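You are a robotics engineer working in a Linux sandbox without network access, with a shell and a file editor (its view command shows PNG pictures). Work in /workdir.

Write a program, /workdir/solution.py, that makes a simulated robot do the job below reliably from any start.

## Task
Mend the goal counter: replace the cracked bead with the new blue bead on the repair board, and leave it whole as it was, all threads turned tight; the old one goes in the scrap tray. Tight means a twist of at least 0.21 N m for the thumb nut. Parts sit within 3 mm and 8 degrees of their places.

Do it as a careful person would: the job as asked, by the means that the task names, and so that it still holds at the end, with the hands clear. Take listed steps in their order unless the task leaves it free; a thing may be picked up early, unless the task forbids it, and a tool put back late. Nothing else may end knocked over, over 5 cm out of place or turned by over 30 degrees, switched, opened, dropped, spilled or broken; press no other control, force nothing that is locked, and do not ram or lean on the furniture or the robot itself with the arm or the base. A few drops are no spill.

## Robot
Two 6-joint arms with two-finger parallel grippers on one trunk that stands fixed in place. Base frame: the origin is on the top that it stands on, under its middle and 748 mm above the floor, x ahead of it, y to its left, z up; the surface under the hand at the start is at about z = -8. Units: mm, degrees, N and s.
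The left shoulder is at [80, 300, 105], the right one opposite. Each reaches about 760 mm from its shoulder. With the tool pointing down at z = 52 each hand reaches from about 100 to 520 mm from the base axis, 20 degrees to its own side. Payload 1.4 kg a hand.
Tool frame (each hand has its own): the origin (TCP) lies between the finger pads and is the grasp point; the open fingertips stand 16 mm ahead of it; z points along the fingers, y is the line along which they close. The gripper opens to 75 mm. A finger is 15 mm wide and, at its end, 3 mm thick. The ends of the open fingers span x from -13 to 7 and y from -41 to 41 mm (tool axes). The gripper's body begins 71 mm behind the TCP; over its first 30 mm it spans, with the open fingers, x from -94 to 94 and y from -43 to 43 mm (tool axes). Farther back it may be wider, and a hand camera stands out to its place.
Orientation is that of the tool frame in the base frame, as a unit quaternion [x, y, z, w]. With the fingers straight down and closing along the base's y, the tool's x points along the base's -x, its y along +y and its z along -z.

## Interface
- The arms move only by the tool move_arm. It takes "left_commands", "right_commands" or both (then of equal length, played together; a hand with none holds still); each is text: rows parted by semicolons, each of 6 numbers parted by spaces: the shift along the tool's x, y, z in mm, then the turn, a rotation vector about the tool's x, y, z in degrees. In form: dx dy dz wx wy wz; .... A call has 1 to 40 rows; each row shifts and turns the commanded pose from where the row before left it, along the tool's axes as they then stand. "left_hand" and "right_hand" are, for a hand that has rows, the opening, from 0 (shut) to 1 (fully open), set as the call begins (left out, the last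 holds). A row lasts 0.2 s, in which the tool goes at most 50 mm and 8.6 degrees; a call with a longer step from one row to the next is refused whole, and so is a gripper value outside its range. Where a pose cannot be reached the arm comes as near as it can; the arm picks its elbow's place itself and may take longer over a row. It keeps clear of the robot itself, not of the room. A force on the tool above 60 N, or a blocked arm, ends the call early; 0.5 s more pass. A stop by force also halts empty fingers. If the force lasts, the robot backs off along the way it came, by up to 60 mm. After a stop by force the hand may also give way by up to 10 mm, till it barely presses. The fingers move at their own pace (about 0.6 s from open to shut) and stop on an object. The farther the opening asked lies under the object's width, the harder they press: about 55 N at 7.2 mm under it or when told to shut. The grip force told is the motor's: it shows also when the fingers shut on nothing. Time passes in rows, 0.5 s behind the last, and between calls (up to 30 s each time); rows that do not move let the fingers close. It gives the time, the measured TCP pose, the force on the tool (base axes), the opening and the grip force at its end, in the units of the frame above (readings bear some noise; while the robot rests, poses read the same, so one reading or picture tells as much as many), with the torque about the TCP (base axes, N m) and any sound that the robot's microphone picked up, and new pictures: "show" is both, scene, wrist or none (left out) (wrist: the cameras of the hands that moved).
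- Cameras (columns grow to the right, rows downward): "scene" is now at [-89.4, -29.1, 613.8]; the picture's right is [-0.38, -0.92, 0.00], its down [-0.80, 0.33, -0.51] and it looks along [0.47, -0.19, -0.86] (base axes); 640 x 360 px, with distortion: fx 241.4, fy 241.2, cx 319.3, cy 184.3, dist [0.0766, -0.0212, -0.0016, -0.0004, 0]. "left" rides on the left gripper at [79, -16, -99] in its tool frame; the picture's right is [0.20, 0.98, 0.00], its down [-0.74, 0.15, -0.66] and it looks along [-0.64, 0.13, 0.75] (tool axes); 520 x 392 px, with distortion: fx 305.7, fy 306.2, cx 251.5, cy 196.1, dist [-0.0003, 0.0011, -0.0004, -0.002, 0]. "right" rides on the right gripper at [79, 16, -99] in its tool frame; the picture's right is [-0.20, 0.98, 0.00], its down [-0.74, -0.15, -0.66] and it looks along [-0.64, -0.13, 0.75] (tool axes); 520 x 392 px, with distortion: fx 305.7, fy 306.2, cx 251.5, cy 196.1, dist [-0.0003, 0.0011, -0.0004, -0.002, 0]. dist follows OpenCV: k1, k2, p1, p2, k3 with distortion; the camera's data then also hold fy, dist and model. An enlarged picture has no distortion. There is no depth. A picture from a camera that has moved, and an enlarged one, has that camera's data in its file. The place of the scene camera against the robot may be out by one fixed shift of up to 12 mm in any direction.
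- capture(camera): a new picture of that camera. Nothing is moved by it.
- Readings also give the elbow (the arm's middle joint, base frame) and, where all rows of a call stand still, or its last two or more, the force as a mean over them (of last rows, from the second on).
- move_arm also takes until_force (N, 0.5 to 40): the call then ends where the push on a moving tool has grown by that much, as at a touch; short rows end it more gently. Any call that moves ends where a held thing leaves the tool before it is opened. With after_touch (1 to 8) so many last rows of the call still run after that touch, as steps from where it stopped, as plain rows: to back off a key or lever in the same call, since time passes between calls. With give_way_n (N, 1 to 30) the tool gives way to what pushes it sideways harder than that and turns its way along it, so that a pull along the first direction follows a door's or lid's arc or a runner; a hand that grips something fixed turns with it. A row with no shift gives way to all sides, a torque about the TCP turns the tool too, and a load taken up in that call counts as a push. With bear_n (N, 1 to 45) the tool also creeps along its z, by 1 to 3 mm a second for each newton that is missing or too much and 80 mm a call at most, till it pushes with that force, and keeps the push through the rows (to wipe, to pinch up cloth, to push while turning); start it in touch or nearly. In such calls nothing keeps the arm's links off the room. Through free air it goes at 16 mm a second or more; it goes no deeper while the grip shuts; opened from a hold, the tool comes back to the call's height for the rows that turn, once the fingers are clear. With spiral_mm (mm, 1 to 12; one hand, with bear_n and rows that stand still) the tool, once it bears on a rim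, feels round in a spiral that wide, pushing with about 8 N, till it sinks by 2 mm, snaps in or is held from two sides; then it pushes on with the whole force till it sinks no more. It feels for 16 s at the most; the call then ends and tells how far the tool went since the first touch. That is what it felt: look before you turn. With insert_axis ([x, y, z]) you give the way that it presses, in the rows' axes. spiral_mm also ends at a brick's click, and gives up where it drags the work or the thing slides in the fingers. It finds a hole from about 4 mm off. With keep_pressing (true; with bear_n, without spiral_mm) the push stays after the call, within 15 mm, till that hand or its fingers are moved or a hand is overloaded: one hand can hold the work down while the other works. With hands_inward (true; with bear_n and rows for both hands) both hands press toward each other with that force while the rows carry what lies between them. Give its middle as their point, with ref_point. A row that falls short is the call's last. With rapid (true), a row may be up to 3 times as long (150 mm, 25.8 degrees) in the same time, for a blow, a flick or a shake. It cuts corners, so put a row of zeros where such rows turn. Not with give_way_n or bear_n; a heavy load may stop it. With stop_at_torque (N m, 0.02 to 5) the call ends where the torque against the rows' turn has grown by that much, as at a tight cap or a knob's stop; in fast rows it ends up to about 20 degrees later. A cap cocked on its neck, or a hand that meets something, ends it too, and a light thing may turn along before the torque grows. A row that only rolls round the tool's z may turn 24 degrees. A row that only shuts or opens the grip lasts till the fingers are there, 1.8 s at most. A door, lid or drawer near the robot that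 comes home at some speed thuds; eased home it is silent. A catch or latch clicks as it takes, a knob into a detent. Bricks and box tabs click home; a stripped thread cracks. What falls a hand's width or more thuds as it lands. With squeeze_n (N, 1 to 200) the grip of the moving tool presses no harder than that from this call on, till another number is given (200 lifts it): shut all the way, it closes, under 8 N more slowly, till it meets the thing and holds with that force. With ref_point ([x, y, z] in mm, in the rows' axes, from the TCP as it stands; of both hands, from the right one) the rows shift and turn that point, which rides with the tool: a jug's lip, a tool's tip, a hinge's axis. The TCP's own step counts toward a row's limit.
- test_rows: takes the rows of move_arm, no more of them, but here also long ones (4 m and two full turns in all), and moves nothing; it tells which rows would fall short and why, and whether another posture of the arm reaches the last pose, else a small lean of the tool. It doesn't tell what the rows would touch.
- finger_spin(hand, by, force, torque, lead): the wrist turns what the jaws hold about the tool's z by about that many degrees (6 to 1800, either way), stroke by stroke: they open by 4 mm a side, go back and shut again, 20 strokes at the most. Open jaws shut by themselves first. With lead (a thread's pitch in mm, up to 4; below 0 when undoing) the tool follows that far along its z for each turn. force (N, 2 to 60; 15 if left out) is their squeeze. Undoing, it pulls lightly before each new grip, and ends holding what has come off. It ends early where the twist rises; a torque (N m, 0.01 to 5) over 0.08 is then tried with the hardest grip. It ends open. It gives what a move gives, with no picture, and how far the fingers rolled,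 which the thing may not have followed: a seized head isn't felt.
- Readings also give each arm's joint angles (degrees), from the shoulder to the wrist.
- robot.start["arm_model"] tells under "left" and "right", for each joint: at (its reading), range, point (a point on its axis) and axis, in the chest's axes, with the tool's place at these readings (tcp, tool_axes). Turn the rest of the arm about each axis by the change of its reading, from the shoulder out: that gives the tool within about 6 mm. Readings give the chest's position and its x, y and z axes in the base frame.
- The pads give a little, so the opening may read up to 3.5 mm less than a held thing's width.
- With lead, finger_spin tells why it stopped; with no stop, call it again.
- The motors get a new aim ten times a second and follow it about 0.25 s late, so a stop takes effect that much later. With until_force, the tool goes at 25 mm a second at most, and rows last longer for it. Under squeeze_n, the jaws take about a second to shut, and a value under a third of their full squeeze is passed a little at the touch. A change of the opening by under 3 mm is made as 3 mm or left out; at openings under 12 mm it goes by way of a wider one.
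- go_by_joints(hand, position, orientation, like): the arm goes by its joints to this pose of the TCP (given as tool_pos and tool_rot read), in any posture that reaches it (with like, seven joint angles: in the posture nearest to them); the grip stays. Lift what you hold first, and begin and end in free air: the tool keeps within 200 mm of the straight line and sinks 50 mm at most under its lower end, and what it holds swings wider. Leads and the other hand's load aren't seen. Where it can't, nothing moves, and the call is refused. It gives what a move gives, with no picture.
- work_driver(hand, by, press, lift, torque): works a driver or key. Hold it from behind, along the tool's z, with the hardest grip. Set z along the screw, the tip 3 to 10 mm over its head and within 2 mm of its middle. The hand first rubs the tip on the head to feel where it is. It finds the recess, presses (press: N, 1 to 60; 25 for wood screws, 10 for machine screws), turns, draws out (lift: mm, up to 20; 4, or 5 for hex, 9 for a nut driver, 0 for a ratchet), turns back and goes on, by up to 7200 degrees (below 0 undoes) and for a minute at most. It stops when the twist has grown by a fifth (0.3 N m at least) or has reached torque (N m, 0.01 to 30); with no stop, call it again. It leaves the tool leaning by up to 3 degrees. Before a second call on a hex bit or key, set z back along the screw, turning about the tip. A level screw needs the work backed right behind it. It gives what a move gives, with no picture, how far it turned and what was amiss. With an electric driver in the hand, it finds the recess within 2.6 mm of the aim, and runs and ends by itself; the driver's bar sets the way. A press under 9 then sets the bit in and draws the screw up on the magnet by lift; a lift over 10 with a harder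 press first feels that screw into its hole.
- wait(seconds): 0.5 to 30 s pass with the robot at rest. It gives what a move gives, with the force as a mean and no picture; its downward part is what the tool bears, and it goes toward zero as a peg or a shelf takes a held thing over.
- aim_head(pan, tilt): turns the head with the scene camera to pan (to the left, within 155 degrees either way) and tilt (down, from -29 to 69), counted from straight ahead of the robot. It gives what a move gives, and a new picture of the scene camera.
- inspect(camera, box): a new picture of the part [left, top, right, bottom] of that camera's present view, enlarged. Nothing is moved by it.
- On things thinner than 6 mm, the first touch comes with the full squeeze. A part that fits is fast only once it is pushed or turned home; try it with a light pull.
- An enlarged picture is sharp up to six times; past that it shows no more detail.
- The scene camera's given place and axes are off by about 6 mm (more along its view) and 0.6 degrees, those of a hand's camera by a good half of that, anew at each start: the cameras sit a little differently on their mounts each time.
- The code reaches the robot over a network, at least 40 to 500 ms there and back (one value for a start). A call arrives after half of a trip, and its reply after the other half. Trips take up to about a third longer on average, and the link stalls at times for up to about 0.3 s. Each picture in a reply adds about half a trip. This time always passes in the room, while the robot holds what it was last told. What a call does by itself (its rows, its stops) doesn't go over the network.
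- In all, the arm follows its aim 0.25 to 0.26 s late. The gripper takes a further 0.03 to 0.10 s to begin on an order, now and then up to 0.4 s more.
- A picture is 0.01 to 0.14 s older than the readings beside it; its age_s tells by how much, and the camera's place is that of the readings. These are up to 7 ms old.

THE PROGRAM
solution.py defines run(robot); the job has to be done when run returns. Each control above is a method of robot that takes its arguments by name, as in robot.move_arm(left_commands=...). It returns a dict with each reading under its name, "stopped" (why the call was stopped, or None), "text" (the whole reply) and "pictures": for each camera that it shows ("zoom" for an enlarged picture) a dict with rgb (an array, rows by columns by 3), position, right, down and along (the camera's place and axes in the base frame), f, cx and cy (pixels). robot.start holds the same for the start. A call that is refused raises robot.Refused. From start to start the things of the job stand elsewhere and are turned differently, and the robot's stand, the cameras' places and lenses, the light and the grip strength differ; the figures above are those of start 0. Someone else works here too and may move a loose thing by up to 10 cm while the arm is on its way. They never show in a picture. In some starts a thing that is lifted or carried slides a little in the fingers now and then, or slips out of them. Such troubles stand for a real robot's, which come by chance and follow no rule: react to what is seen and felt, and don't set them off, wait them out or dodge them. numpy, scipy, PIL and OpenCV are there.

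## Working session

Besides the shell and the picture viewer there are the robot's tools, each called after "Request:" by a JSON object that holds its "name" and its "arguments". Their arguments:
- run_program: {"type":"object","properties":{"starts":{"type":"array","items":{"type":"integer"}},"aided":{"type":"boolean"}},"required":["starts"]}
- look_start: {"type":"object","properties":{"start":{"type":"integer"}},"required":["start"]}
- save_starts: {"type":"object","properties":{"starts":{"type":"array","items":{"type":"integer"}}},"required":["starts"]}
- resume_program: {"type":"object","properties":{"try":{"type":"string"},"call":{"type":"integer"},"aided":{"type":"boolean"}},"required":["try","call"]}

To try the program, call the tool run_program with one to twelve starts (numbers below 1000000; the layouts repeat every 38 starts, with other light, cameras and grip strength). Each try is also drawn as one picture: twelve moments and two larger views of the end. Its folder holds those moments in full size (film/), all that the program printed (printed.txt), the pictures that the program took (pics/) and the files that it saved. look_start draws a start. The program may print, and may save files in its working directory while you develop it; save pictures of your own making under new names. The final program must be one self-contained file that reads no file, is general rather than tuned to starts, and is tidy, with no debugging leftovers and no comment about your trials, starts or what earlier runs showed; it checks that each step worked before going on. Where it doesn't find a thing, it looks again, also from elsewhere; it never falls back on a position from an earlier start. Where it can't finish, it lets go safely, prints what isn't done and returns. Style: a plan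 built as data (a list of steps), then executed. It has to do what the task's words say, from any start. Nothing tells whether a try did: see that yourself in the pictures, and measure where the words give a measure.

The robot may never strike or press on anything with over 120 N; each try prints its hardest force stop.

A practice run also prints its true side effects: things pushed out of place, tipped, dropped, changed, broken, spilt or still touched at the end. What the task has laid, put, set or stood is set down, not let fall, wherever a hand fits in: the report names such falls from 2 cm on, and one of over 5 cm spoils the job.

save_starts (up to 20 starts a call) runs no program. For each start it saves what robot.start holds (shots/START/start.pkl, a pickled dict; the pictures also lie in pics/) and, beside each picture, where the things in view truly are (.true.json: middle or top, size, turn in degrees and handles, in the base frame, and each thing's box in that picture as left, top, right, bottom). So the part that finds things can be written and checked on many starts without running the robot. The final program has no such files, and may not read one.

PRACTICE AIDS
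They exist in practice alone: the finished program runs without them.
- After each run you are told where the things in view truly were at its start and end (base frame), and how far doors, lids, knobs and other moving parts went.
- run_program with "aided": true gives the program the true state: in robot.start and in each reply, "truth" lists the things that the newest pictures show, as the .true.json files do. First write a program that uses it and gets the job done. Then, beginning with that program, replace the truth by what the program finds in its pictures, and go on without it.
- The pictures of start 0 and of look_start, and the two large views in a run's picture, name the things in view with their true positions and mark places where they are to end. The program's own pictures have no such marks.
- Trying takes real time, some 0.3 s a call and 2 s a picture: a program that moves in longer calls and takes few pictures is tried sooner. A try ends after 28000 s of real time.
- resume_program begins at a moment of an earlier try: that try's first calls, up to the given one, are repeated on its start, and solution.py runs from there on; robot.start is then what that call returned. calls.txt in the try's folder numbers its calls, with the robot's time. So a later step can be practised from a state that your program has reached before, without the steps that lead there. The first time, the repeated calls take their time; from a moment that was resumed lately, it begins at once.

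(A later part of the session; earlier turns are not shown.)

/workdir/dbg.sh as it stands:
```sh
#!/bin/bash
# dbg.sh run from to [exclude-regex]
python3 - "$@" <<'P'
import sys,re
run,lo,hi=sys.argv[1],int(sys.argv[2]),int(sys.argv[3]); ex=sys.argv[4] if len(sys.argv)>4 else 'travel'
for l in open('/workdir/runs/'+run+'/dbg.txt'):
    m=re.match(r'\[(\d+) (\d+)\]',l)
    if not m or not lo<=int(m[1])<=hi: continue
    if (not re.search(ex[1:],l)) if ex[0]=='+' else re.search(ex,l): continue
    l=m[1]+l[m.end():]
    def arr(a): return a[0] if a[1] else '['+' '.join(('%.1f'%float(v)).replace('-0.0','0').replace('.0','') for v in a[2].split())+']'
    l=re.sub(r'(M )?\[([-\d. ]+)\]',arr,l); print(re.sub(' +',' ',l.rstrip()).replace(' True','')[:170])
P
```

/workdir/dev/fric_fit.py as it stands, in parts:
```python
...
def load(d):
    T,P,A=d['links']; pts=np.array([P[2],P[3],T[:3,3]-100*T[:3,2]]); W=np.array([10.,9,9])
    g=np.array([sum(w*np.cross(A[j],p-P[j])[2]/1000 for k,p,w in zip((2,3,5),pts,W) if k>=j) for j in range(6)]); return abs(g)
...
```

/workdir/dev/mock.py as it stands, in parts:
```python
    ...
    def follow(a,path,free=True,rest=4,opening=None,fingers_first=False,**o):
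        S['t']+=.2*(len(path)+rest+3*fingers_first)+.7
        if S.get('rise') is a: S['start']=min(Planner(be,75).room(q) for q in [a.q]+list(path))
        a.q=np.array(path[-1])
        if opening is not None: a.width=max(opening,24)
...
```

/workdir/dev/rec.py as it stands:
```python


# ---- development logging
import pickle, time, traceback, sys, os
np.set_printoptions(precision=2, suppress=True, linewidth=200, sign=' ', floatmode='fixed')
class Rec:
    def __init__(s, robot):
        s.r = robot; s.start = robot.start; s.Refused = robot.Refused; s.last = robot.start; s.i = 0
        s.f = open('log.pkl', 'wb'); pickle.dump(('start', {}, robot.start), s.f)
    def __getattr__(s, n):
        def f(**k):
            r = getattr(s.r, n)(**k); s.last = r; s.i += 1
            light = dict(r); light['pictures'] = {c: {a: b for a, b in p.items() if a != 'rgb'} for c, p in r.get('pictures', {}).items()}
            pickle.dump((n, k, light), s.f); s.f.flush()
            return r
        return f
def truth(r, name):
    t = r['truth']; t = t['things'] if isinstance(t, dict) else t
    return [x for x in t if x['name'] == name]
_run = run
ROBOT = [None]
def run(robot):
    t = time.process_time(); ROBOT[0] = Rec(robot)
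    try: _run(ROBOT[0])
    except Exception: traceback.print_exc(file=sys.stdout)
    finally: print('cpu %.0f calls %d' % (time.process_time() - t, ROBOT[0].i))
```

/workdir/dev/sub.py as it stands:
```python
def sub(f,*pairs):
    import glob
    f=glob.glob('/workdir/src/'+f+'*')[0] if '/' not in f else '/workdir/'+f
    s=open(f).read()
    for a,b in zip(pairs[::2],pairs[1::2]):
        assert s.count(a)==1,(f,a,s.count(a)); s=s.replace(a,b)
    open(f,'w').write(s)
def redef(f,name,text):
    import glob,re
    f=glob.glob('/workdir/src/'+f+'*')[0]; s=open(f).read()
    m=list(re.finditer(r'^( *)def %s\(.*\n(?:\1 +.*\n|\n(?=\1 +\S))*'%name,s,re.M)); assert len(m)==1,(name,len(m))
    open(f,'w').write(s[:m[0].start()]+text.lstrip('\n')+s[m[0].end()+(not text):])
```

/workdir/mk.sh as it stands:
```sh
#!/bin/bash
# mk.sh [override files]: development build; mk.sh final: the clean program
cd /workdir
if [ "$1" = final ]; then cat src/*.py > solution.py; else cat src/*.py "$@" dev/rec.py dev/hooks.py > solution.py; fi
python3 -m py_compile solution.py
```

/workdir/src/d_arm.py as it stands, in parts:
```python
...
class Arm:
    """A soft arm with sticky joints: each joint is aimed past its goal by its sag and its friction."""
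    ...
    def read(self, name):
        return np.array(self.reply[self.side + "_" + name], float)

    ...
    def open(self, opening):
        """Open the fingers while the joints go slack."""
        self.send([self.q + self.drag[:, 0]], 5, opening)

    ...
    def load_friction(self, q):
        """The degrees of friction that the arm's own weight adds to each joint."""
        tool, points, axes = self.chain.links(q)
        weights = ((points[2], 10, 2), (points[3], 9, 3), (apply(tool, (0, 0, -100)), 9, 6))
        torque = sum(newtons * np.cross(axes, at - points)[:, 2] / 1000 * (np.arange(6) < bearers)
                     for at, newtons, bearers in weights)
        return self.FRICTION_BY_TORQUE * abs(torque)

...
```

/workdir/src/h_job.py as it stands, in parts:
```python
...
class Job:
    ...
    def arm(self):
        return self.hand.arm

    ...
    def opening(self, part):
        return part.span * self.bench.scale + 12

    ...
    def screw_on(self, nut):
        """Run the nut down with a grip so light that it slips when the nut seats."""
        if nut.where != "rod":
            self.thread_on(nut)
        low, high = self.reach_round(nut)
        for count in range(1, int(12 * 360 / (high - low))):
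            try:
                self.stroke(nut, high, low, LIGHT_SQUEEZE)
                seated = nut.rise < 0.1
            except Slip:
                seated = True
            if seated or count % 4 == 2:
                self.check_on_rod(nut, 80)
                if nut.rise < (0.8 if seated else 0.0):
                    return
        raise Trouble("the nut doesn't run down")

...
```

```bash
cd /workdir && for r in 33 35; do ./dbg.sh 025_start$r 0 800 "not clear" | grep -B4 -A9 "slipped" | cut -c1-190; echo; done; for r in runs/025*; do echo $r $(grep " twist" $r/dbg.txt | awk '{print $4}' | tail -7); done
```

```text
237 trim n3 [0.1 -0.1 -0.5]
238 grip 25 w 23.40 f 22.80
239 glide [-121.5 -41 47.3] y137 t32 miss [1.3 -1.1 -3.4] F [-0.6 1.1 -0.2] w 23.40
241 ## heard: thud | stopped in row 9 (right hand): the held thing left the tool; the commanded pose is now the measured one
242 !! travel it slipped out of the fingers
242 == regroup
243 == thread_on blue bead
243 == pick_up blue bead
244 spot blue bead [-106.7 -27 -0.1 0 0 0]
245 travel [-105.5 -31.6 48.1] y104 t32 miss [-0.1 -0.9 -0.6] w 37.10
246 locate q0.36/638 d [-0.8 0.5 0.3] s0.948 [-106.4 -32 47.7] y104 t32
246 lying blue bead q0.52/123 [-106.4 -27.5 0.3 0.1 0 0] d [0.2 -0.5 0.4]
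247 glide [-105.3 -32.1 18.5] y104 t32 miss [-1.4 2.1 2.5] F [0 0.1 0.4] w 37.10
249 trim n2 [0.1 0.5 0.8]
--
422 stroke 186->46 got 46.7 w 27.60 f 9.70 M [ 0.04 -0.02 0.11] off [1.8 1.4 -1.2] rise 0.60
424 stroke 186->46 got 46.4 w 26.90 f 7.80 M [ 0.05 -0.02 0.15] off [1.9 2.6 0.2] rise 0.23
426 ## stopped in row 25 (right hand): the held thing left the tool; the commanded pose is now the measured one
427 anchor [-2.3 -0.2 -0.1 0.1 -0.7 0.4]
427 !! stroke it slipped out of the fingers
428 locate False q0.06/342 d [0 -0.1 0] s0.948 [1.4 4.3 160.5] y46 t32
429 locate q0.27/321 d [4.4 4.6 0.1] s0.948 [5.8 8.9 160.5] y44 t32
429 on rod thumb nut q0.20/87 rise 0.23 -> -2.24 [0.1 -0.3 0.1 0]
429 == tighten thumb nut
429 anchor [-2.3 -0.2 -0.1 0.1 -0.7 0.4]
430 travel [-2.9 -3 183.4] y46 t30 miss [0.6 2.3 0.9] w 39.90
431 locate False q0.09/290 d [0 -0.1 0] s0.948 [-2.3 -0.8 184.3] y46 t30
432 locate q0.43/333 d [-4.4 -5.2 0.4] s0.948 [-6.7 -6 184.6] y47 t30
432 on rod thumb nut q0.61/98 rise -2.24 -> 0.02 [0.3 -0.1 0 0.1]

136 frame lift 0.20 of 9.14 q0.42/480
137 glide [0.4 -3.4 190.5] y90 t28 miss [-0.5 -0.2 0.2] F [-1.7 2.2 -1.2] w 20.60
137 == park bumper
142 ## stopped in row 10 (left hand): the held thing left the tool; the commanded pose is now the measured one
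143 !! travel it slipped out of the fingers
143 == regroup
144 == pick_up bumper
145 spot bumper [-137.2 -47.9 0 0 0 0]
148 travel [-138.5 -52.4 47.4] y74 t32 miss [-0.4 -2.9 -0.5] w 32.90
149 locate q0.42/796 d [0.1 -1.1 -0.8] s0.960 [-138.7 -56.5 46.2] y75 t32
149 lying bumper q0.39/89 [-137.2 -47.6 -0.6 0 0 0] d [0 0.3 -0.7]
150 glide [-138.5 -52.1 16.8] y74 t32 miss [-0.1 1.3 -0.1] F [-1.7 -0.5 2.9] w 32.90
151 grip 8 w 17.50 f 7.40
152 glide [-138.2 -50 47.1] y74 t32 miss [-1.4 0.5 0] F [-0.2 -1.1 -1.3] w 17.50
--
316 trim n2 [-0.6 -0.8 -0.8]
317 grip 30 w 37.40 f 26.20
318 glide [100.2 -12.9 47.7] y43 t32 miss [0.4 0.2 -2.9] F [0 0.1 -2.2] w 37.40
320 ## stopped in row 6 (left hand): the held thing left the tool; the commanded pose is now the measured one
321 !! travel it slipped out of the fingers
321 == regroup
322 == thread_on end bracket
322 == pick_up end bracket
323 spot end bracket False
324 spot end bracket [116.5 2.4 0.1 0.1 -0.1 -38.2]
325 travel [119.2 5.8 48.5] y52 t32 miss [-1.7 2.4 0.1] w 50.00
326 locate q0.25/69 d [-0.6 0.3 -0.1] s0.961 [116.9 8.5 48.5] y52 t32
326 lying end bracket q0.36/112 [116 1.8 0 0 0 -38.1] d [-0.5 -0.5 -0.1]
327 glide [118.7 5.3 18.4] y52 t32 miss [0.7 -0.3 1.1] F [1.1 -0.2 1.5] w 50.00

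runs/025_start0 0.068 0.069 0.101 0.131 0.273 0.384 0.461
runs/025_start16
runs/025_start21 0.196 0.205 0.189 0.305 0.374 0.452 0.500
runs/025_start24 0.379 0.411 0.490
runs/025_start25 0.106 0.173 0.207 0.208 0.342 0.444 0.487
runs/025_start28 0.363 0.460
runs/025_start33 0.313 0.400 0.496
runs/025_start34 0.107 0.125 0.207 0.213 0.340 0.385 0.484
runs/025_start35 0.134 0.183 0.235 0.326 0.351 0.448 0.412
runs/025_start36 0.059 0.076 0.135 0.200 0.315 0.397 0.478
runs/025_start37 0.146 0.292 0.348 0.408 0.494
runs/025_start7 0.053 0.073 0.131 0.189 0.293 0.392 0.480
```

```bash
cd /workdir && cat > /tmp/e.py <<'EOF'
exec(open('dev/sub.py').read())
sub('h','''            except Slip:
                seated = True
''','''            except Slip:
                self.arm.open(self.opening(nut))
                seated = True
''')
EOF
python3 /tmp/e.py; ./mk.sh; python3 dev/mock.py q 1 | cut -c1-100; cat > /tmp/t.py <<'EOF'
__name__='x'; exec(open('/workdir/dev/mock.py').read())
class R:
    start=pickle.load(open('/workdir/shots/0/start.pkl','rb'))
a=Arm(R(),'left'); print(a.load_friction(a.q))
def send(aims,rest,**k): print(aims[-1]-P[-1]); a.q=P[-1]+0.2
a.send=send; P=a.q+np.outer(np.linspace(.1,1,10),[5,-5,5,0,3,-3]); t=time.time(); a.follow(P,press=np.linspace(0,1,10)); print(a.drag.T,time.time()-t)
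EOF
python3 /tmp/t.py
```

```text
1 l True r278 o103 st20 t820 cpu5 sw120 sw120 dr:0,28/14 dr:0,28/4 dr:0,28/6 dr:0,28/6 dr:0,36/4 ch:
[ 0.00  0.59  0.52  0.17  0.00  0.00]
[ 0.33 -0.60  0.96 -0.27  0.61 -0.50]
[[-0.10 -0.10 -0.10  0.00 -0.10 -0.10]
 [ 0.27  0.31  0.24  0.60  0.54  0.56]] 0.0017349720001220703
```

Request:
{"name": "run_program", "arguments": {"starts": [16,495,496,497,498,499,500,502,503,504,505,507], "aided": true}}

```text
start 16: the program ran to its end; ended at 1042 s after 573 calls; force stops 0; side effects: none; picture: runs/026_start16/film.png
truly, at the start (base frame, mm): blue bead middle [320.0, -206.0, 43.0], turned -43.0 degrees; blue bead middle [320.0, -206.0, 58.0], turned -43.0 degrees; blue bead middle [159.0, -227.0, 11.0], turned 174.0 degrees; blue bead middle [321.0, -206.0, 87.0], turned -42.0 degrees; white bead middle [321.0, -206.0, 102.0], turned -42.0 degrees; rubber bumper middle [320.0, -206.0, 114.0], turned -40.0 degrees; end bracket middle [327.0, -199.0, 147.0], turned -46.0 degrees; thumb nut middle [320.0, -206.0, 161.0], turned -46.0 degrees; cracked bead middle [320.0, -206.0, 73.0], turned -43.0 degrees; scrap top [406.0, -339.0, 8.0], turned -46.0 degrees; scrap tray middle [406.0, -339.0, 15.0], turned -46.0 degrees; counter frame middle [326.0, -200.0, 86.0], turned -46.0 degrees; repair board middle [320.0, -206.0, 10.0], turned -46.0 degrees; goal counter leaflet middle [515.0, -18.0, 127.0], turned -46.0 degrees; linen napkin middle [697.0, -566.0, 11.0], its own corners [[703.0, -541.0, -5.0], [783.0, -600.0, -2.0], [794.0, -581.0, 16.0], [614.0, -462.0, -5.0]], 28% lying open
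truly, at the end (base frame, mm): rubber bumper middle [320.0, -206.0, 32.0], turned -44.0 degrees; blue bead middle [320.0, -206.0, 43.0], turned -44.0 degrees; blue bead middle [320.0, -205.0, 58.0], turned -44.0 degrees; blue bead middle [320.0, -206.0, 72.0], turned 149.0 degrees; blue bead middle [320.0, -206.0, 87.0], turned -42.0 degrees; white bead middle [320.0, -206.0, 102.0], turned -26.0 degrees; rubber bumper middle [320.0, -206.0, 113.0], turned -40.0 degrees; end bracket middle [327.0, -199.0, 146.0], turned -45.0 degrees; thumb nut middle [320.0, -205.0, 161.0], turned -95.0 degrees; cracked bead middle [410.0, -336.0, 15.0], turned -93.0 degrees; scrap top [410.0, -340.0, 8.0], turned -46.0 degrees; counter frame middle [326.0, -200.0, 86.0], turned -47.0 degrees; scrap tray middle [410.0, -340.0, 15.0], turned -46.0 degrees; repair board middle [321.0, -205.0, 10.0], turned -46.0 degrees; goal counter leaflet middle [515.0, -18.0, 127.0], turned -46.0 degrees
Trying to put on the new bead: the new bead is not where it was.
Trying to run the thumb nut down: the thumb nut doesn't go on.
The counter is mended.
cpu 25 calls 573

start 495: the program ran to its end; ended at 1176 s after 538 calls; force stops 0; side effects: none; picture: runs/026_start495/film.png
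truly, at the start (base frame, mm): rubber bumper middle [335.0, 343.0, 33.0], turned -94.0 degrees; blue bead middle [335.0, 343.0, 44.0], turned -94.0 degrees; blue bead middle [335.0, 343.0, 57.0], turned -94.0 degrees; blue bead middle [335.0, 343.0, 83.0], turned -94.0 degrees; white bead middle [335.0, 343.0, 96.0], turned -94.0 degrees; rubber bumper middle [335.0, 343.0, 107.0], turned -94.0 degrees; end bracket middle [344.0, 343.0, 137.0], turned -94.0 degrees; thumb nut middle [335.0, 343.0, 150.0], turned -94.0 degrees; cracked bead middle [335.0, 343.0, 70.0], turned -94.0 degrees; scrap top [297.0, 204.0, 12.0], turned -94.0 degrees; counter frame middle [343.0, 343.0, 83.0], turned -94.0 degrees; repair board middle [335.0, 343.0, 13.0], turned -94.0 degrees; scrap tray middle [297.0, 204.0, 19.0], turned -94.0 degrees; linen napkin middle [320.0, -178.0, 16.0], its own corners [[343.0, -165.0, 0.0], [353.0, -264.0, 2.0], [374.0, -260.0, 20.0], [342.0, -46.0, 0.0]], 28% lying open; guest tray leaflet middle [566.0, -224.0, 132.0], turned -94.0 degrees; goal counter leaflet middle [599.0, 336.0, 132.0], turned -94.0 degrees
truly, at the end (base frame, mm): rubber bumper middle [335.0, 343.0, 33.0], turned -95.0 degrees; blue bead middle [335.0, 343.0, 44.0], turned -95.0 degrees; blue bead middle [335.0, 343.0, 57.0], turned -95.0 degrees; blue bead middle [335.0, 343.0, 70.0], turned 37.0 degrees; blue bead middle [335.0, 343.0, 83.0], turned -76.0 degrees; white bead middle [335.0, 344.0, 96.0], turned -84.0 degrees; rubber bumper middle [335.0, 344.0, 107.0], turned -100.0 degrees; end bracket middle [344.0, 342.0, 137.0], turned -93.0 degrees; thumb nut middle [335.0, 343.0, 150.0], turned 120.0 degrees; cracked bead middle [305.0, 203.0, 18.0], turned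 -86.0 degrees; scrap top [297.0, 205.0, 12.0], turned -94.0 degrees; counter frame middle [343.0, 343.0, 83.0], turned -95.0 degrees; repair board middle [335.0, 343.0, 13.0], turned -94.0 degrees; scrap tray middle [297.0, 205.0, 19.0], turned -94.0 degrees; linen napkin middle [320.0, -178.0, 16.0], its own corners [[343.0, -165.0, 0.0], [353.0, -264.0, 2.0], [374.0, -260.0, 20.0], [342.0, -46.0, 0.0]], 28% lying open; guest tray leaflet middle [566.0, -224.0, 132.0], turned -94.0 degrees
The counter is mended.
cpu 26 calls 538

start 496: the program ran to its end; ended at 984 s after 518 calls; force stops 0; side effects: none; picture: runs/026_start496/film.png
truly, at the start (base frame, mm): blue bead middle [336.0, -179.0, 46.0], turned -39.0 degrees; blue bead middle [336.0, -179.0, 60.0], turned -39.0 degrees; blue bead middle [140.0, -107.0, 16.0], turned -39.0 degrees; blue bead middle [336.0, -179.0, 88.0], turned -39.0 degrees; white bead middle [336.0, -179.0, 103.0], turned -39.0 degrees; rubber bumper middle [336.0, -179.0, 114.0], turned -39.0 degrees; end bracket middle [342.0, -172.0, 146.0], turned -39.0 degrees; thumb nut middle [336.0, -179.0, 160.0], turned -39.0 degrees; cracked bead middle [336.0, -179.0, 74.0], turned -39.0 degrees; scrap top [434.0, -297.0, 12.0], turned -39.0 degrees; scrap tray middle [434.0, -297.0, 19.0], turned -39.0 degrees; counter frame middle [341.0, -173.0, 88.0], turned -39.0 degrees; repair board middle [336.0, -179.0, 14.0], turned -39.0 degrees; goal counter leaflet middle [501.0, 28.0, 132.0], turned -39.0 degrees; linen napkin middle [756.0, -488.0, 16.0], its own corners [[758.0, -462.0, 0.0], [845.0, -510.0, 2.0], [854.0, -491.0, 20.0], [660.0, -395.0, 0.0]], 28% lying open
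truly, at the end (base frame, mm): rubber bumper middle [336.0, -179.0, 35.0], turned -40.0 degrees; blue bead middle [336.0, -179.0, 46.0], turned -40.0 degrees; blue bead middle [336.0, -179.0, 60.0], turned -40.0 degrees; blue bead middle [335.0, -180.0, 74.0], turned -96.0 degrees; blue bead middle [335.0, -180.0, 88.0], turned -39.0 degrees; white bead middle [335.0, -179.0, 103.0], turned -35.0 degrees; rubber bumper middle [335.0, -179.0, 114.0], turned -39.0 degrees; end bracket middle [341.0, -172.0, 146.0], turned -38.0 degrees; thumb nut middle [336.0, -179.0, 159.0], turned 103.0 degrees; cracked bead middle [435.0, -295.0, 19.0], turned -91.0 degrees; scrap top [435.0, -297.0, 12.0], turned -39.0 degrees; counter frame middle [341.0, -173.0, 88.0], turned -39.0 degrees; scrap tray middle [435.0, -297.0, 19.0], turned -39.0 degrees; repair board middle [336.0, -179.0, 14.0], turned -39.0 degrees; goal counter leaflet middle [501.0, 28.0, 132.0], turned -39.0 degrees
Trying to put on the white bead: the white bead is not where it was.
The counter is mended.
cpu 28 calls 518

start 497: the program ran to its end; ended at 1216 s after 566 calls; force stops 0; side effects: none; picture: runs/026_start497/film.png
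truly, at the start (base frame, mm): blue bead middle [312.0, 108.0, 42.0], turned -89.0 degrees; blue bead middle [312.0, 108.0, 56.0], turned -89.0 degrees; blue bead middle [270.0, 195.0, 12.0], turned -79.0 degrees; blue bead middle [312.0, 108.0, 84.0], turned -89.0 degrees; white bead middle [312.0, 108.0, 98.0], turned -89.0 degrees; rubber bumper middle [312.0, 108.0, 109.0], turned -89.0 degrees; end bracket middle [322.0, 109.0, 141.0], turned -89.0 degrees; thumb nut middle [312.0, 108.0, 154.0], turned -89.0 degrees; cracked bead middle [312.0, 108.0, 70.0], turned -89.0 degrees; scrap top [189.0, 105.0, 9.0], turned 98.0 degrees; linen napkin middle [346.0, -412.0, 13.0], its own corners [[367.0, -397.0, -3.0], [386.0, -494.0, -1.0], [407.0, -488.0, 17.0], [355.0, -279.0, -3.0]], 28% lying open; counter frame middle [320.0, 109.0, 83.0], turned -89.0 degrees; repair board middle [312.0, 108.0, 11.0], turned -89.0 degrees; guest tray leaflet middle [594.0, -435.0, 129.0], turned -89.0 degrees; goal counter leaflet middle [585.0, 128.0, 129.0], turned -87.0 degrees; scrap tray middle [189.0, 105.0, 16.0], turned 98.0 degrees
truly, at the end (base frame, mm): rubber bumper middle [313.0, 108.0, 31.0], turned -90.0 degrees; blue bead middle [313.0, 108.0, 42.0], turned -90.0 degrees; blue bead middle [313.0, 108.0, 56.0], turned -90.0 degrees; blue bead middle [313.0, 108.0, 70.0], turned -73.0 degrees; blue bead middle [313.0, 108.0, 84.0], turned -90.0 degrees; white bead middle [313.0, 108.0, 98.0], turned -89.0 degrees; rubber bumper middle [313.0, 108.0, 109.0], turned -89.0 degrees; end bracket middle [322.0, 108.0, 141.0], turned -88.0 degrees; thumb nut middle [312.0, 108.0, 154.0], turned -86.0 degrees; cracked bead middle [196.0, 107.0, 16.0], turned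 -95.0 degrees; scrap top [190.0, 105.0, 9.0], turned 98.0 degrees; linen napkin middle [346.0, -412.0, 13.0], its own corners [[367.0, -397.0, -3.0], [386.0, -494.0, -1.0], [407.0, -488.0, 17.0], [355.0, -279.0, -3.0]], 28% lying open; counter frame middle [320.0, 108.0, 83.0], turned -89.0 degrees; repair board middle [312.0, 108.0, 11.0], turned -89.0 degrees; guest tray leaflet middle [594.0, -435.0, 129.0], turned -89.0 degrees; scrap tray middle [190.0, 105.0, 16.0], turned 98.0 degrees
The counter is mended.
cpu 26 calls 566

start 498: the program ran to its end; ended at 2164 s after 1245 calls; force stops 0; side effects: none; picture: runs/026_start498/film.png
truly, at the start (base frame, mm): blue bead middle [344.0, 190.0, 39.0], turned -91.0 degrees; blue bead middle [344.0, 190.0, 52.0], turned -91.0 degrees; blue bead middle [301.0, 293.0, 10.0], turned -57.0 degrees; blue bead middle [344.0, 190.0, 78.0], turned -91.0 degrees; white bead middle [344.0, 190.0, 91.0], turned -91.0 degrees; rubber bumper middle [344.0, 190.0, 102.0], turned -91.0 degrees; end bracket middle [353.0, 190.0, 132.0], turned -91.0 degrees; thumb nut middle [344.0, 190.0, 144.0], turned -91.0 degrees; cracked bead middle [344.0, 190.0, 65.0], turned -91.0 degrees; scrap top [314.0, 49.0, 7.0], turned -91.0 degrees; linen napkin middle [357.0, -332.0, 11.0], its own corners [[379.0, -318.0, -5.0], [394.0, -416.0, -2.0], [415.0, -410.0, 16.0], [372.0, -199.0, -5.0]], 28% lying open; counter frame middle [352.0, 190.0, 77.0], turned -91.0 degrees; repair board middle [344.0, 190.0, 8.0], turned -91.0 degrees; guest tray leaflet middle [605.0, -364.0, 127.0], turned -91.0 degrees; goal counter leaflet middle [607.0, 199.0, 127.0], turned -92.0 degrees; scrap tray middle [314.0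, 49.0, 13.0], turned -91.0 degrees
truly, at the end (base frame, mm): rubber bumper middle [344.0, 191.0, 28.0], turned -92.0 degrees; blue bead middle [344.0, 191.0, 39.0], turned -92.0 degrees; blue bead middle [344.0, 191.0, 52.0], turned -92.0 degrees; blue bead middle [344.0, 191.0, 65.0], turned -68.0 degrees; blue bead middle [344.0, 191.0, 78.0], turned -91.0 degrees; white bead middle [344.0, 191.0, 91.0], turned -92.0 degrees; rubber bumper middle [344.0, 191.0, 102.0], turned 57.0 degrees; end bracket middle [354.0, 191.0, 132.0], turned -90.0 degrees; thumb nut middle [344.0, 191.0, 144.0], turned -102.0 degrees; cracked bead middle [315.0, 48.0, 14.0], turned -135.0 degrees; scrap top [314.0, 51.0, 7.0], turned -91.0 degrees; counter frame middle [352.0, 191.0, 77.0], turned -91.0 degrees; linen napkin middle [357.0, -332.0, 11.0], its own corners [[379.0, -318.0, -5.0], [394.0, -416.0, -2.0], [415.0, -410.0, 16.0], [372.0, -199.0, -5.0]], 28% lying open; repair board middle [344.0, 191.0, 8.0], turned -91.0 degrees; guest tray leaflet middle [605.0, -364.0, 127.0], turned -91.0 degrees; goal counter leaflet middle [607.0, 199.0, 127.0], turned -92.0 degrees
Trying to take off the thumb nut: it slipped out of the fingers.
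Trying to put on the bumper: it slipped out of the fingers.
Trying to put on the bumper: the fingers missed the bumper.
Trying to put on the bumper: it slipped out of the fingers.
Trying to tighten the thumb nut: the nut doesn't get tight.
Trying to tighten the thumb nut: the nut doesn't get tight.
The counter is mended.
cpu 35 calls 1245

start 499: the program ran to its end; ended at 1052 s after 571 calls; force stops 0; side effects: none; picture: runs/026_start499/film.png
truly, at the start (base frame, mm): blue bead middle [324.0, 387.0, 41.0], turned -85.0 degrees; blue bead middle [324.0, 387.0, 54.0], turned -85.0 degrees; blue bead middle [237.0, 452.0, 12.0], turned 0.0 degrees; blue bead middle [324.0, 387.0, 81.0], turned -85.0 degrees; white bead middle [324.0, 387.0, 95.0], turned -85.0 degrees; rubber bumper middle [324.0, 387.0, 106.0], turned -85.0 degrees; end bracket middle [333.0, 388.0, 136.0], turned -85.0 degrees; thumb nut middle [324.0, 387.0, 149.0], turned -85.0 degrees; cracked bead middle [324.0, 387.0, 68.0], turned -85.0 degrees; scrap top [308.0, 241.0, 9.0], turned -85.0 degrees; linen napkin middle [391.0, -130.0, 13.0], its own corners [[412.0, -114.0, -3.0], [437.0, -210.0, -1.0], [457.0, -202.0, 17.0], [392.0, 3.0, -3.0]], 28% lying open; counter frame middle [331.0, 388.0, 81.0], turned -85.0 degrees; repair board middle [324.0, 387.0, 10.0], turned -85.0 degrees; guest tray leaflet middle [641.0, -137.0, 129.0], turned -85.0 degrees; blue shorts middle [200.0, 974.0, 22.0], its own corners (two of the hem, then the upper outer ends) [[121.0, 994.0, -2.0], [297.0, 1018.0, -2.0], [190.0, 968.0, 17.0], [178.0, 997.0, 24.0]], the middle of its top edge [125.0, 1007.0, 21.0], 21% lying open; scrap tray middle [308.0, 241.0, 16.0],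 turned -85.0 degrees
truly, at the end (base frame, mm): rubber bumper middle [324.0, 387.0, 30.0], turned -86.0 degrees; blue bead middle [324.0, 387.0, 41.0], turned -86.0 degrees; blue bead middle [323.0, 387.0, 54.0], turned -86.0 degrees; blue bead middle [324.0, 387.0, 68.0], turned -56.0 degrees; blue bead middle [324.0, 388.0, 81.0], turned -92.0 degrees; white bead middle [324.0, 387.0, 95.0], turned -79.0 degrees; rubber bumper middle [324.0, 387.0, 106.0], turned -70.0 degrees; end bracket middle [332.0, 388.0, 136.0], turned -84.0 degrees; thumb nut middle [324.0, 388.0, 149.0], turned -149.0 degrees; cracked bead middle [311.0, 242.0, 16.0], turned -80.0 degrees; scrap top [308.0, 242.0, 9.0], turned -85.0 degrees; counter frame middle [331.0, 388.0, 81.0], turned -86.0 degrees; scrap tray middle [308.0, 242.0, 16.0], turned -85.0 degrees; repair board middle [324.0, 387.0, 10.0], turned -85.0 degrees; linen napkin middle [391.0, -130.0, 13.0], its own corners [[412.0, -114.0, -3.0], [437.0, -210.0, -1.0], [457.0, -202.0, 17.0], [392.0, 3.0, -3.0]], 28% lying open; goal counter leaflet middle [582.0, 437.0, 129.0], turned -85.0 degrees
Trying to put on the bumper: the fingers missed the bumper.
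The counter is mended.
cpu 31 calls 571

start 500: the program ran to its end; ended at 1043 s after 638 calls; force stops 0; side effects: none; picture: runs/026_start500/film.png
truly, at the start (base frame, mm): blue bead middle [279.0, 276.0, 40.0], turned -91.0 degrees; blue bead middle [279.0, 276.0, 53.0], turned -91.0 degrees; blue bead middle [279.0, 277.0, 79.0], turned -91.0 degrees; white bead middle [279.0, 277.0, 92.0], turned -91.0 degrees; rubber bumper middle [279.0, 277.0, 102.0], turned -91.0 degrees; end bracket middle [288.0, 276.0, 132.0], turned -92.0 degrees; thumb nut middle [279.0, 277.0, 144.0], turned -91.0 degrees; cracked bead middle [279.0, 276.0, 66.0], turned -91.0 degrees; scrap top [246.0, 139.0, 8.0], turned -92.0 degrees; guest tray leaflet middle [528.0, -280.0, 129.0], turned -92.0 degrees; counter frame middle [287.0, 276.0, 78.0], turned -92.0 degrees; goal counter leaflet middle [546.0, 256.0, 129.0], turned -93.0 degrees; linen napkin middle [282.0, -243.0, 13.0], its own corners [[304.0, -229.0, -3.0], [317.0, -327.0, -1.0], [338.0, -322.0, 17.0], [299.0, -110.0, -3.0]], 28% lying open; repair board middle [279.0, 277.0, 10.0], turned -92.0 degrees; scrap tray middle [246.0, 139.0, 15.0], turned -92.0 degrees
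truly, at the end (base frame, mm): rubber bumper middle [279.0, 276.0, 29.0], turned -92.0 degrees; blue bead middle [279.0, 276.0, 40.0], turned -92.0 degrees; blue bead middle [279.0, 276.0, 52.0], turned -92.0 degrees; blue bead middle [280.0, 276.0, 66.0], turned 23.0 degrees; blue bead middle [279.0, 276.0, 79.0], turned -89.0 degrees; white bead middle [279.0, 276.0, 92.0], turned -90.0 degrees; rubber bumper middle [280.0, 277.0, 102.0], turned -91.0 degrees; end bracket middle [288.0, 276.0, 132.0], turned -91.0 degrees; thumb nut middle [280.0, 277.0, 144.0], turned 126.0 degrees; cracked bead middle [250.0, 139.0, 15.0], turned -137.0 degrees; scrap top [248.0, 137.0, 8.0], turned -92.0 degrees; counter frame middle [287.0, 276.0, 78.0], turned -93.0 degrees; linen napkin middle [282.0, -243.0, 13.0], its own corners [[304.0, -229.0, -3.0], [317.0, -327.0, -1.0], [338.0, -322.0, 17.0], [299.0, -110.0, -3.0]], 28% lying open; guest tray leaflet middle [528.0, -280.0, 129.0], turned -92.0 degrees; repair board middle [279.0, 277.0, 10.0], turned -92.0 degrees; goal counter leaflet middle [546.0, 256.0, 129.0], turned -93.0 degrees
The counter is mended.
cpu 24 calls 638

start 502: the program ran to its end; ended at 1082 s after 434 calls; force stops 0; side effects: none; picture: runs/026_start502/film.png
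truly, at the start (base frame, mm): blue bead middle [355.0, -99.0, 47.0], turned -42.0 degrees; blue bead middle [355.0, -99.0, 62.0], turned -42.0 degrees; blue bead middle [270.0, 7.0, 16.0], turned -71.0 degrees; blue bead middle [355.0, -99.0, 91.0], turned -42.0 degrees; white bead middle [355.0, -99.0, 105.0], turned -42.0 degrees; rubber bumper middle [355.0, -99.0, 117.0], turned -42.0 degrees; end bracket middle [362.0, -92.0, 150.0], turned -42.0 degrees; thumb nut middle [355.0, -99.0, 163.0], turned -42.0 degrees; cracked bead middle [355.0, -99.0, 76.0], turned -42.0 degrees; scrap top [450.0, -225.0, 12.0], turned -42.0 degrees; scrap tray middle [450.0, -225.0, 19.0], turned -42.0 degrees; counter frame middle [361.0, -93.0, 90.0], turned -42.0 degrees; repair board middle [355.0, -99.0, 14.0], turned -42.0 degrees; goal counter leaflet middle [534.0, 110.0, 132.0], turned -42.0 degrees; linen napkin middle [758.0, -431.0, 16.0], its own corners [[762.0, -405.0, 0.0], [846.0, -457.0, 2.0], [855.0, -438.0, 20.0], [667.0, -332.0, 0.0]], 28% lying open
truly, at the end (base frame, mm): rubber bumper middle [355.0, -99.0, 36.0], turned -42.0 degrees; blue bead middle [355.0, -99.0, 47.0], turned -42.0 degrees; blue bead middle [355.0, -99.0, 62.0], turned -42.0 degrees; blue bead middle [355.0, -99.0, 76.0], turned -83.0 degrees; blue bead middle [355.0, -99.0, 91.0], turned -41.0 degrees; white bead middle [355.0, -99.0, 105.0], turned -42.0 degrees; rubber bumper middle [355.0, -99.0, 117.0], turned -42.0 degrees; end bracket middle [362.0, -92.0, 150.0], turned -41.0 degrees; thumb nut middle [355.0, -99.0, 163.0], turned 1.0 degrees; cracked bead middle [455.0, -222.0, 19.0], turned -77.0 degrees; scrap top [450.0, -225.0, 12.0], turned -42.0 degrees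; scrap tray middle [450.0, -225.0, 19.0], turned -42.0 degrees; counter frame middle [361.0, -93.0, 90.0], turned -43.0 degrees; repair board middle [355.0, -99.0, 14.0], turned -42.0 degrees; goal counter leaflet middle [534.0, 110.0, 132.0], turned -42.0 degrees
The counter is mended.
cpu 26 calls 434

start 503: the simulator could not run this start; take another

start 504: the program ran to its end; ended at 1048 s after 585 calls; force stops 0; side effects: none; picture: runs/026_start504/film.png
truly, at the start (base frame, mm): blue bead middle [278.0, 350.0, 84.0], turned -83.0 degrees; white bead middle [278.0, 350.0, 98.0], turned -83.0 degrees; end bracket middle [287.0, 351.0, 139.0], turned -83.0 degrees; thumb nut middle [278.0, 350.0, 152.0], turned -83.0 degrees; scrap top [267.0, 205.0, 12.0], turned -83.0 degrees; counter frame middle [286.0, 351.0, 84.0], turned -83.0 degrees; goal counter leaflet middle [543.0, 374.0, 132.0], turned -81.0 degrees; linen napkin middle [361.0, -165.0, 16.0], its own corners [[381.0, -148.0, 0.0], [409.0, -243.0, 3.0], [429.0, -235.0, 21.0], [358.0, -31.0, 0.0]], 28% lying open; repair board middle [278.0, 350.0, 14.0], turned -83.0 degrees; scrap tray middle [267.0, 205.0, 19.0], turned -83.0 degrees; guest tray leaflet middle [611.0, -164.0, 132.0], turned -83.0 degrees
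truly, at the end (base frame, mm): rubber bumper middle [279.0, 351.0, 34.0], turned -84.0 degrees; blue bead middle [279.0, 351.0, 44.0], turned -84.0 degrees; blue bead middle [279.0, 351.0, 58.0], turned -84.0 degrees; blue bead middle [279.0, 351.0, 71.0], turned 36.0 degrees; blue bead middle [279.0, 351.0, 84.0], turned -83.0 degrees; white bead middle [279.0, 350.0, 98.0], turned -90.0 degrees; rubber bumper middle [279.0, 350.0, 109.0], turned -84.0 degrees; end bracket middle [287.0, 351.0, 139.0], turned -82.0 degrees; thumb nut middle [279.0, 351.0, 152.0], turned 28.0 degrees; cracked bead middle [273.0, 203.0, 19.0], turned -103.0 degrees; scrap top [267.0, 205.0, 12.0], turned -83.0 degrees; counter frame middle [286.0, 351.0, 84.0], turned -84.0 degrees; repair board middle [279.0, 350.0, 14.0], turned -83.0 degrees; scrap tray middle [267.0, 205.0, 19.0], turned -83.0 degrees; linen napkin middle [361.0, -165.0, 16.0], its own corners [[381.0, -148.0, 0.0], [409.0, -243.0, 3.0], [429.0, -235.0, 21.0], [358.0, -31.0, 0.0]], 28% lying open; goal counter leaflet middle [543.0, 374.0, 132.0], turned -81.0 degrees
The counter is mended.
cpu 26 calls 585

start 505: the program ran to its end; ended at 1356 s after 599 calls; force stops 0; side effects: none; picture: runs/026_start505/film.png
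truly, at the start (base frame, mm): blue bead middle [372.0, 257.0, 37.0], turned -95.0 degrees; blue bead middle [372.0, 257.0, 50.0], turned -95.0 degrees; blue bead middle [350.0, 456.0, 7.0], turned 102.0 degrees; blue bead middle [372.0, 257.0, 78.0], turned -95.0 degrees; white bead middle [372.0, 257.0, 92.0], turned -95.0 degrees; rubber bumper middle [372.0, 257.0, 103.0], turned -96.0 degrees; end bracket middle [381.0, 256.0, 134.0], turned -95.0 degrees; thumb nut middle [372.0, 257.0, 147.0], turned -95.0 degrees; cracked bead middle [372.0, 257.0, 64.0], turned -95.0 degrees; scrap top [331.0, 112.0, 4.0], turned -95.0 degrees; linen napkin middle [351.0, -265.0, 7.0], its own corners [[374.0, -252.0, -9.0], [383.0, -351.0, -6.0], [404.0, -347.0, 12.0], [374.0, -133.0, -9.0]], 28% lying open; guest tray leaflet middle [596.0, -313.0, 123.0], turned -95.0 degrees; counter frame middle [380.0, 256.0, 77.0], turned -95.0 degrees; blue shorts middle [350.0, 856.0, 17.0], its own corners (two of the hem, then the upper outer ends) [[276.0, 890.0, -8.0], [453.0, 883.0, -8.0], [339.0, 852.0, 12.0], [332.0, 882.0, 19.0]], the middle of its top edge [282.0, 902.0, 15.0], 21% lying open; repair board middle [372.0, 257.0, 5.0], turned -95.0 degrees; scrap tray middle [331.0, 112.0, 11.0], turned -95.0 degrees
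truly, at the end (base frame, mm): rubber bumper middle [372.0, 257.0, 26.0], turned -94.0 degrees; blue bead middle [372.0, 257.0, 37.0], turned -94.0 degrees; blue bead middle [372.0, 257.0, 50.0], turned -94.0 degrees; blue bead middle [373.0, 257.0, 64.0], turned 25.0 degrees; blue bead middle [372.0, 257.0, 78.0], turned -93.0 degrees; white bead middle [372.0, 256.0, 92.0], turned -93.0 degrees; rubber bumper middle [372.0, 256.0, 103.0], turned -94.0 degrees; end bracket middle [381.0, 256.0, 134.0], turned -94.0 degrees; thumb nut middle [372.0, 257.0, 147.0], turned -10.0 degrees; cracked bead middle [337.0, 110.0, 10.0], turned -97.0 degrees; scrap top [331.0, 112.0, 4.0], turned -95.0 degrees; counter frame middle [380.0, 256.0, 77.0], turned -96.0 degrees; linen napkin middle [351.0, -265.0, 7.0], its own corners [[374.0, -252.0, -9.0], [383.0, -351.0, -6.0], [404.0, -347.0, 12.0], [374.0, -133.0, -9.0]], 28% lying open; repair board middle [372.0, 257.0, 5.0], turned -95.0 degrees; scrap tray middle [331.0, 112.0, 11.0], turned -95.0 degrees; guest tray leaflet middle [596.0, -313.0, 123.0], turned -95.0 degrees
Trying to put on the new bead: the new bead is not where it was.
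The counter is mended.
cpu 28 calls 599

start 507: the program ran to its end; ended at 1168 s after 628 calls; force stops 0; side effects: none; picture: runs/026_start507/film.png
truly, at the start (base frame, mm): blue bead middle [343.0, 234.0, 48.0], turned -94.0 degrees; blue bead middle [343.0, 234.0, 63.0], turned -94.0 degrees; blue bead middle [312.0, 423.0, 16.0], turned 89.0 degrees; blue bead middle [343.0, 234.0, 92.0], turned -94.0 degrees; white bead middle [343.0, 234.0, 107.0], turned -94.0 degrees; rubber bumper middle [343.0, 234.0, 119.0], turned -94.0 degrees; end bracket middle [353.0, 233.0, 152.0], turned -94.0 degrees; thumb nut middle [343.0, 234.0, 167.0], turned -94.0 degrees; cracked bead middle [343.0, 234.0, 78.0], turned -94.0 degrees; scrap top [300.0, 79.0, 13.0], turned -94.0 degrees; counter frame middle [351.0, 233.0, 92.0], turned -94.0 degrees; linen napkin middle [327.0, -288.0, 16.0], its own corners [[350.0, -275.0, 0.0], [359.0, -373.0, 2.0], [380.0, -369.0, 20.0], [349.0, -156.0, 0.0]], 28% lying open; repair board middle [343.0, 234.0, 15.0], turned -94.0 degrees; guest tray leaflet middle [572.0, -334.0, 132.0], turned -94.0 degrees; goal counter leaflet middle [614.0, 223.0, 132.0], turned -94.0 degrees; scrap tray middle [300.0, 79.0, 19.0], turned -94.0 degrees
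truly, at the end (base frame, mm): rubber bumper middle [343.0, 234.0, 36.0], turned -95.0 degrees; blue bead middle [343.0, 234.0, 48.0], turned -95.0 degrees; blue bead middle [343.0, 234.0, 63.0], turned -95.0 degrees; blue bead middle [344.0, 235.0, 78.0], turned 57.0 degrees; blue bead middle [344.0, 235.0, 92.0], turned -119.0 degrees; white bead middle [344.0, 235.0, 107.0], turned -94.0 degrees; rubber bumper middle [343.0, 235.0, 119.0], turned 85.0 degrees; end bracket middle [353.0, 233.0, 152.0], turned -94.0 degrees; thumb nut middle [343.0, 234.0, 167.0], turned -128.0 degrees; cracked bead middle [303.0, 78.0, 20.0], turned -132.0 degrees; scrap top [301.0, 80.0, 13.0], turned -94.0 degrees; counter frame middle [352.0, 234.0, 92.0], turned -95.0 degrees; linen napkin middle [327.0, -288.0, 16.0], its own corners [[350.0, -275.0, 0.0], [359.0, -373.0, 2.0], [380.0, -369.0, 20.0], [349.0, -156.0, 0.0]], 28% lying open; repair board middle [343.0, 234.0, 15.0], turned -94.0 degrees; guest tray leaflet middle [572.0, -334.0, 132.0], turned -94.0 degrees; scrap tray middle [301.0, 80.0, 19.0], turned -94.0 degrees
Trying to put on the bumper: it slipped out of the fingers.
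Trying to put on the bumper: the fingers missed the bumper.
The counter is mended.
cpu 26 calls 628
```

```bash
cd /workdir && cp -r src src_026; for r in 499 507; do ./dbg.sh 026_start$r 0 1800 "not clear" | sed -n '/thread_on bumper/,/thread_on end/p' | grep -v -e "^[0-9]* travel" -e "anchor" | cut -c1-135 | sed -n '6,50p'; echo; done
```

```text
340 glide [-121 23.9 16.8] y123 t32 miss [-0.2 -0.1 0.7] F [0.2 -0.4 1.4] w 33.00
341 grip 8 w 0.00 f 9.60
341 !! pick_up the fingers missed the bumper
341 == regroup
343 glide [-120.9 24.1 45] y123 t32 miss [0.5 -0.9 -1.9] F [-0.2 0.9 -2.2] w 40.50
343 == thread_on bumper
343 == pick_up bumper
344 spot bumper False
345 spot bumper False
348 spot bumper False
349 spot bumper False
350 spot bumper False
351 spot bumper False
352 spot bumper False
353 spot bumper False
354 spot bumper False
355 spot bumper False
359 spot bumper [-139.7 118.3 0 0 0 0]
361 locate False q0.58/43 d [-0.2 0.1 0.1] s0.961 [-139.8 112.8 46.1] y119 t32
361 lying bumper q0.36/88 [-139.6 115.9 -1 -0.1 0 0] d [0 -2.4 -1]
362 glide [-137.4 111.7 16.4] y118 t32 miss [0.7 -0.3 0] F [0 -0.3 2.3] w 33.40
363 grip 8 w 17.80 f 7.00
364 glide [-137.5 111.3 47.2] y119 t32 miss [1.7 -1.3 -3.7] F [-0.2 0 -0.8] w 17.80
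370 held bumper q0.30/58 d [0.2 0.9 0.8 -0.1 0 0] at [-1.6 -0.1 170 -0.9 -0.1 0.5]
370 locate q0.31/294 d [-0.3 -0.2 0.1] s0.961 [-2.2 -6 187.6] y91 t31
371 glide [-0.4 -6 175.2] y90 t32 miss [1.5 0.9 -0.7] F [0.6 0.7 1.1] w 17.80
372 held bumper q0.30/58 d [0 0 0.1 -1.1 0 0] at [1.6 0.9 157.2 -1.1 0.1 -0.3]
372 locate q0.39/313 d [-0.1 -0.1 -0.1] s0.961 [1 -5.2 174.4] y90 t32
374 trim n2 [0.2 0.1 -0.7]
375 glide [-0.4 -6.3 162] y90 t33 miss [0.3 -0.2 -0.9] F [0.9 0.8 1.2] w 20.00
376 glide [-0.4 -6.3 135.1] y90 t33 miss [0.1 1.5 3] F [1.5 -0.2 0.8] w 20.00
377 wiggle 1.60 miss [0.8 -2.9 -6.5] F [0.2 -1.3 -1.4]
378 glide [-0.4 -6.3 113.7] y90 t33 miss [0.4 2.1 0.5] F [1.5 0.7 -0.1] w 20.00
380 locate q0.37/564 d [-0.2 -0.1 0.2] s0.961 [0.3 -4.2 113.4] y90 t33
380 on rod bumper q0.38/74 rise 0.00 -> 0.18 [0.1 0 0 0]
381 glide [0.3 -4.2 179.8] y90 t33 miss [1.2 0.3 -0.2] F [-1.2 0.1 -1.5] w 33.00
382 grip 8 w 0.00 f 7.30
382 == thread_on end bracket

343 grip 8 w 16.60 f 6.30
344 glide [-84.1 -36.9 47.7] y99 t32 miss [0.1 -0.7 -1.6] F [0.3 0.4 -1.2] w 16.60
350 ## stopped in row 10 (left hand): the held thing left the tool; the commanded pose is now the measured one
351 !! travel it slipped out of the fingers
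351 == regroup
352 == thread_on bumper
352 == draw_off bumper
356 locate q0.41/219 d [0 0.1 0] s1.052 [1.1 -3.8 198.2] y90 t28
356 on rod bumper q0.04/81 rise 0.00 -> 1.19 [2.2 -3.3 3.9 2.5]
357 glide [0 -3.7 125] y90 t28 miss [0.8 0.3 -1.2] F [1.6 0.8 0.8] w 35.00
358 locate q0.34/538 d [0.2 -0.1 -0.3] s1.052 [1.1 -3.4 123.5] y90 t28
358 on rod bumper q0.16/74 rise 1.19 -> 0.25 [0.2 0 0 0]
360 trim n2 [0.5 0 -0.6]
361 grip 8 w 9.50 f 24.50
361 !! draw_off the fingers missed the bumper
361 == regroup
363 glide [0.7 -3.9 202.3] y90 t28 miss [0 -0.7 -0.8] F [-0.7 -0.2 -1.8] w 43.50
363 == thread_on bumper
363 == pick_up bumper
364 spot bumper [-72.3 -20.4 0.1 0 0 0]
368 locate q0.39/611 d [0.1 0.2 0.3] s1.053 [-73.7 -25.4 47.5] y87 t32
368 lying bumper q0.37/89 [-71.8 -21.1 0.2 0 0 0] d [0.5 -0.7 0.2]
369 glide [-72.2 -25.8 17.6] y86 t32 miss [0.7 -3.5 -0.3] F [-1 -0.4 4.4] w 34.60
374 trim False n5 [0.9 -3.1 -0.3]
375 grip 8 w 16.50 f 6.40
376 glide [-73.3 -23.7 48.5] y86 t33 miss [-0.2 1.6 -1.7] F [-0.1 -1 -1.8] w 16.50
381 trim n1 [-0.8 -1.4 1.4]
382 held bumper q0.15/62 d [-0.1 0.3 0.8 -2 0 0] at [-0.9 -1.1 188.5 -1.9 0.1 0]
382 locate q0.37/222 d [-0.3 -0.3 -0.1] s1.053 [-2.4 -4.4 205.7] y90 t33
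383 glide [-1.2 -3.6 189.6] y90 t35 miss [0.4 2.6 -0.6] F [1.1 -0.4 0.9] w 16.50
384 held bumper q0.16/62 d [0 0 0 -0.2 0 0] at [0.4 2.6 171.8 -0.2 0 0.2]
384 locate q0.41/247 d [-0.2 -0.3 0] s1.053 [-1 -1.3 189] y90 t35
387 trim n3 [-0.1 0.5 -1.4]
388 glide [-1.2 -3.7 176.6] y90 t35 miss [2.2 -0.4 -0.4] F [0.9 0.3 0.8] w 22.40
389 glide [-1.2 -3.7 147.1] y90 t35 miss [1.2 3.2 7.6] F [-0.1 0.5 4] w 22.40
390 wiggle 1.60 miss [0.3 -5.6 -9] F [-1.9 -0.2 -1.1]
391 glide [-1.2 -3.7 123.1] y90 t35 miss [1.2 0.2 0.9] F [1.8 0 1.9] w 22.40
393 locate q0.36/506 d [-0.3 -0.2 0] s1.052 [0.3 -3.9 124.3] y90 t35
393 on rod bumper q0.24/74 rise 0.00 -> 0.10 [0.3 0.1 0 0]
394 glide [0.3 -3.9 194.3] y90 t35 miss [-0.2 -0.9 -1] F [-0.8 -0.1 -0.7] w 35.40
395 grip 8 w 0.00 f 2.20
395 == thread_on end bracket
```

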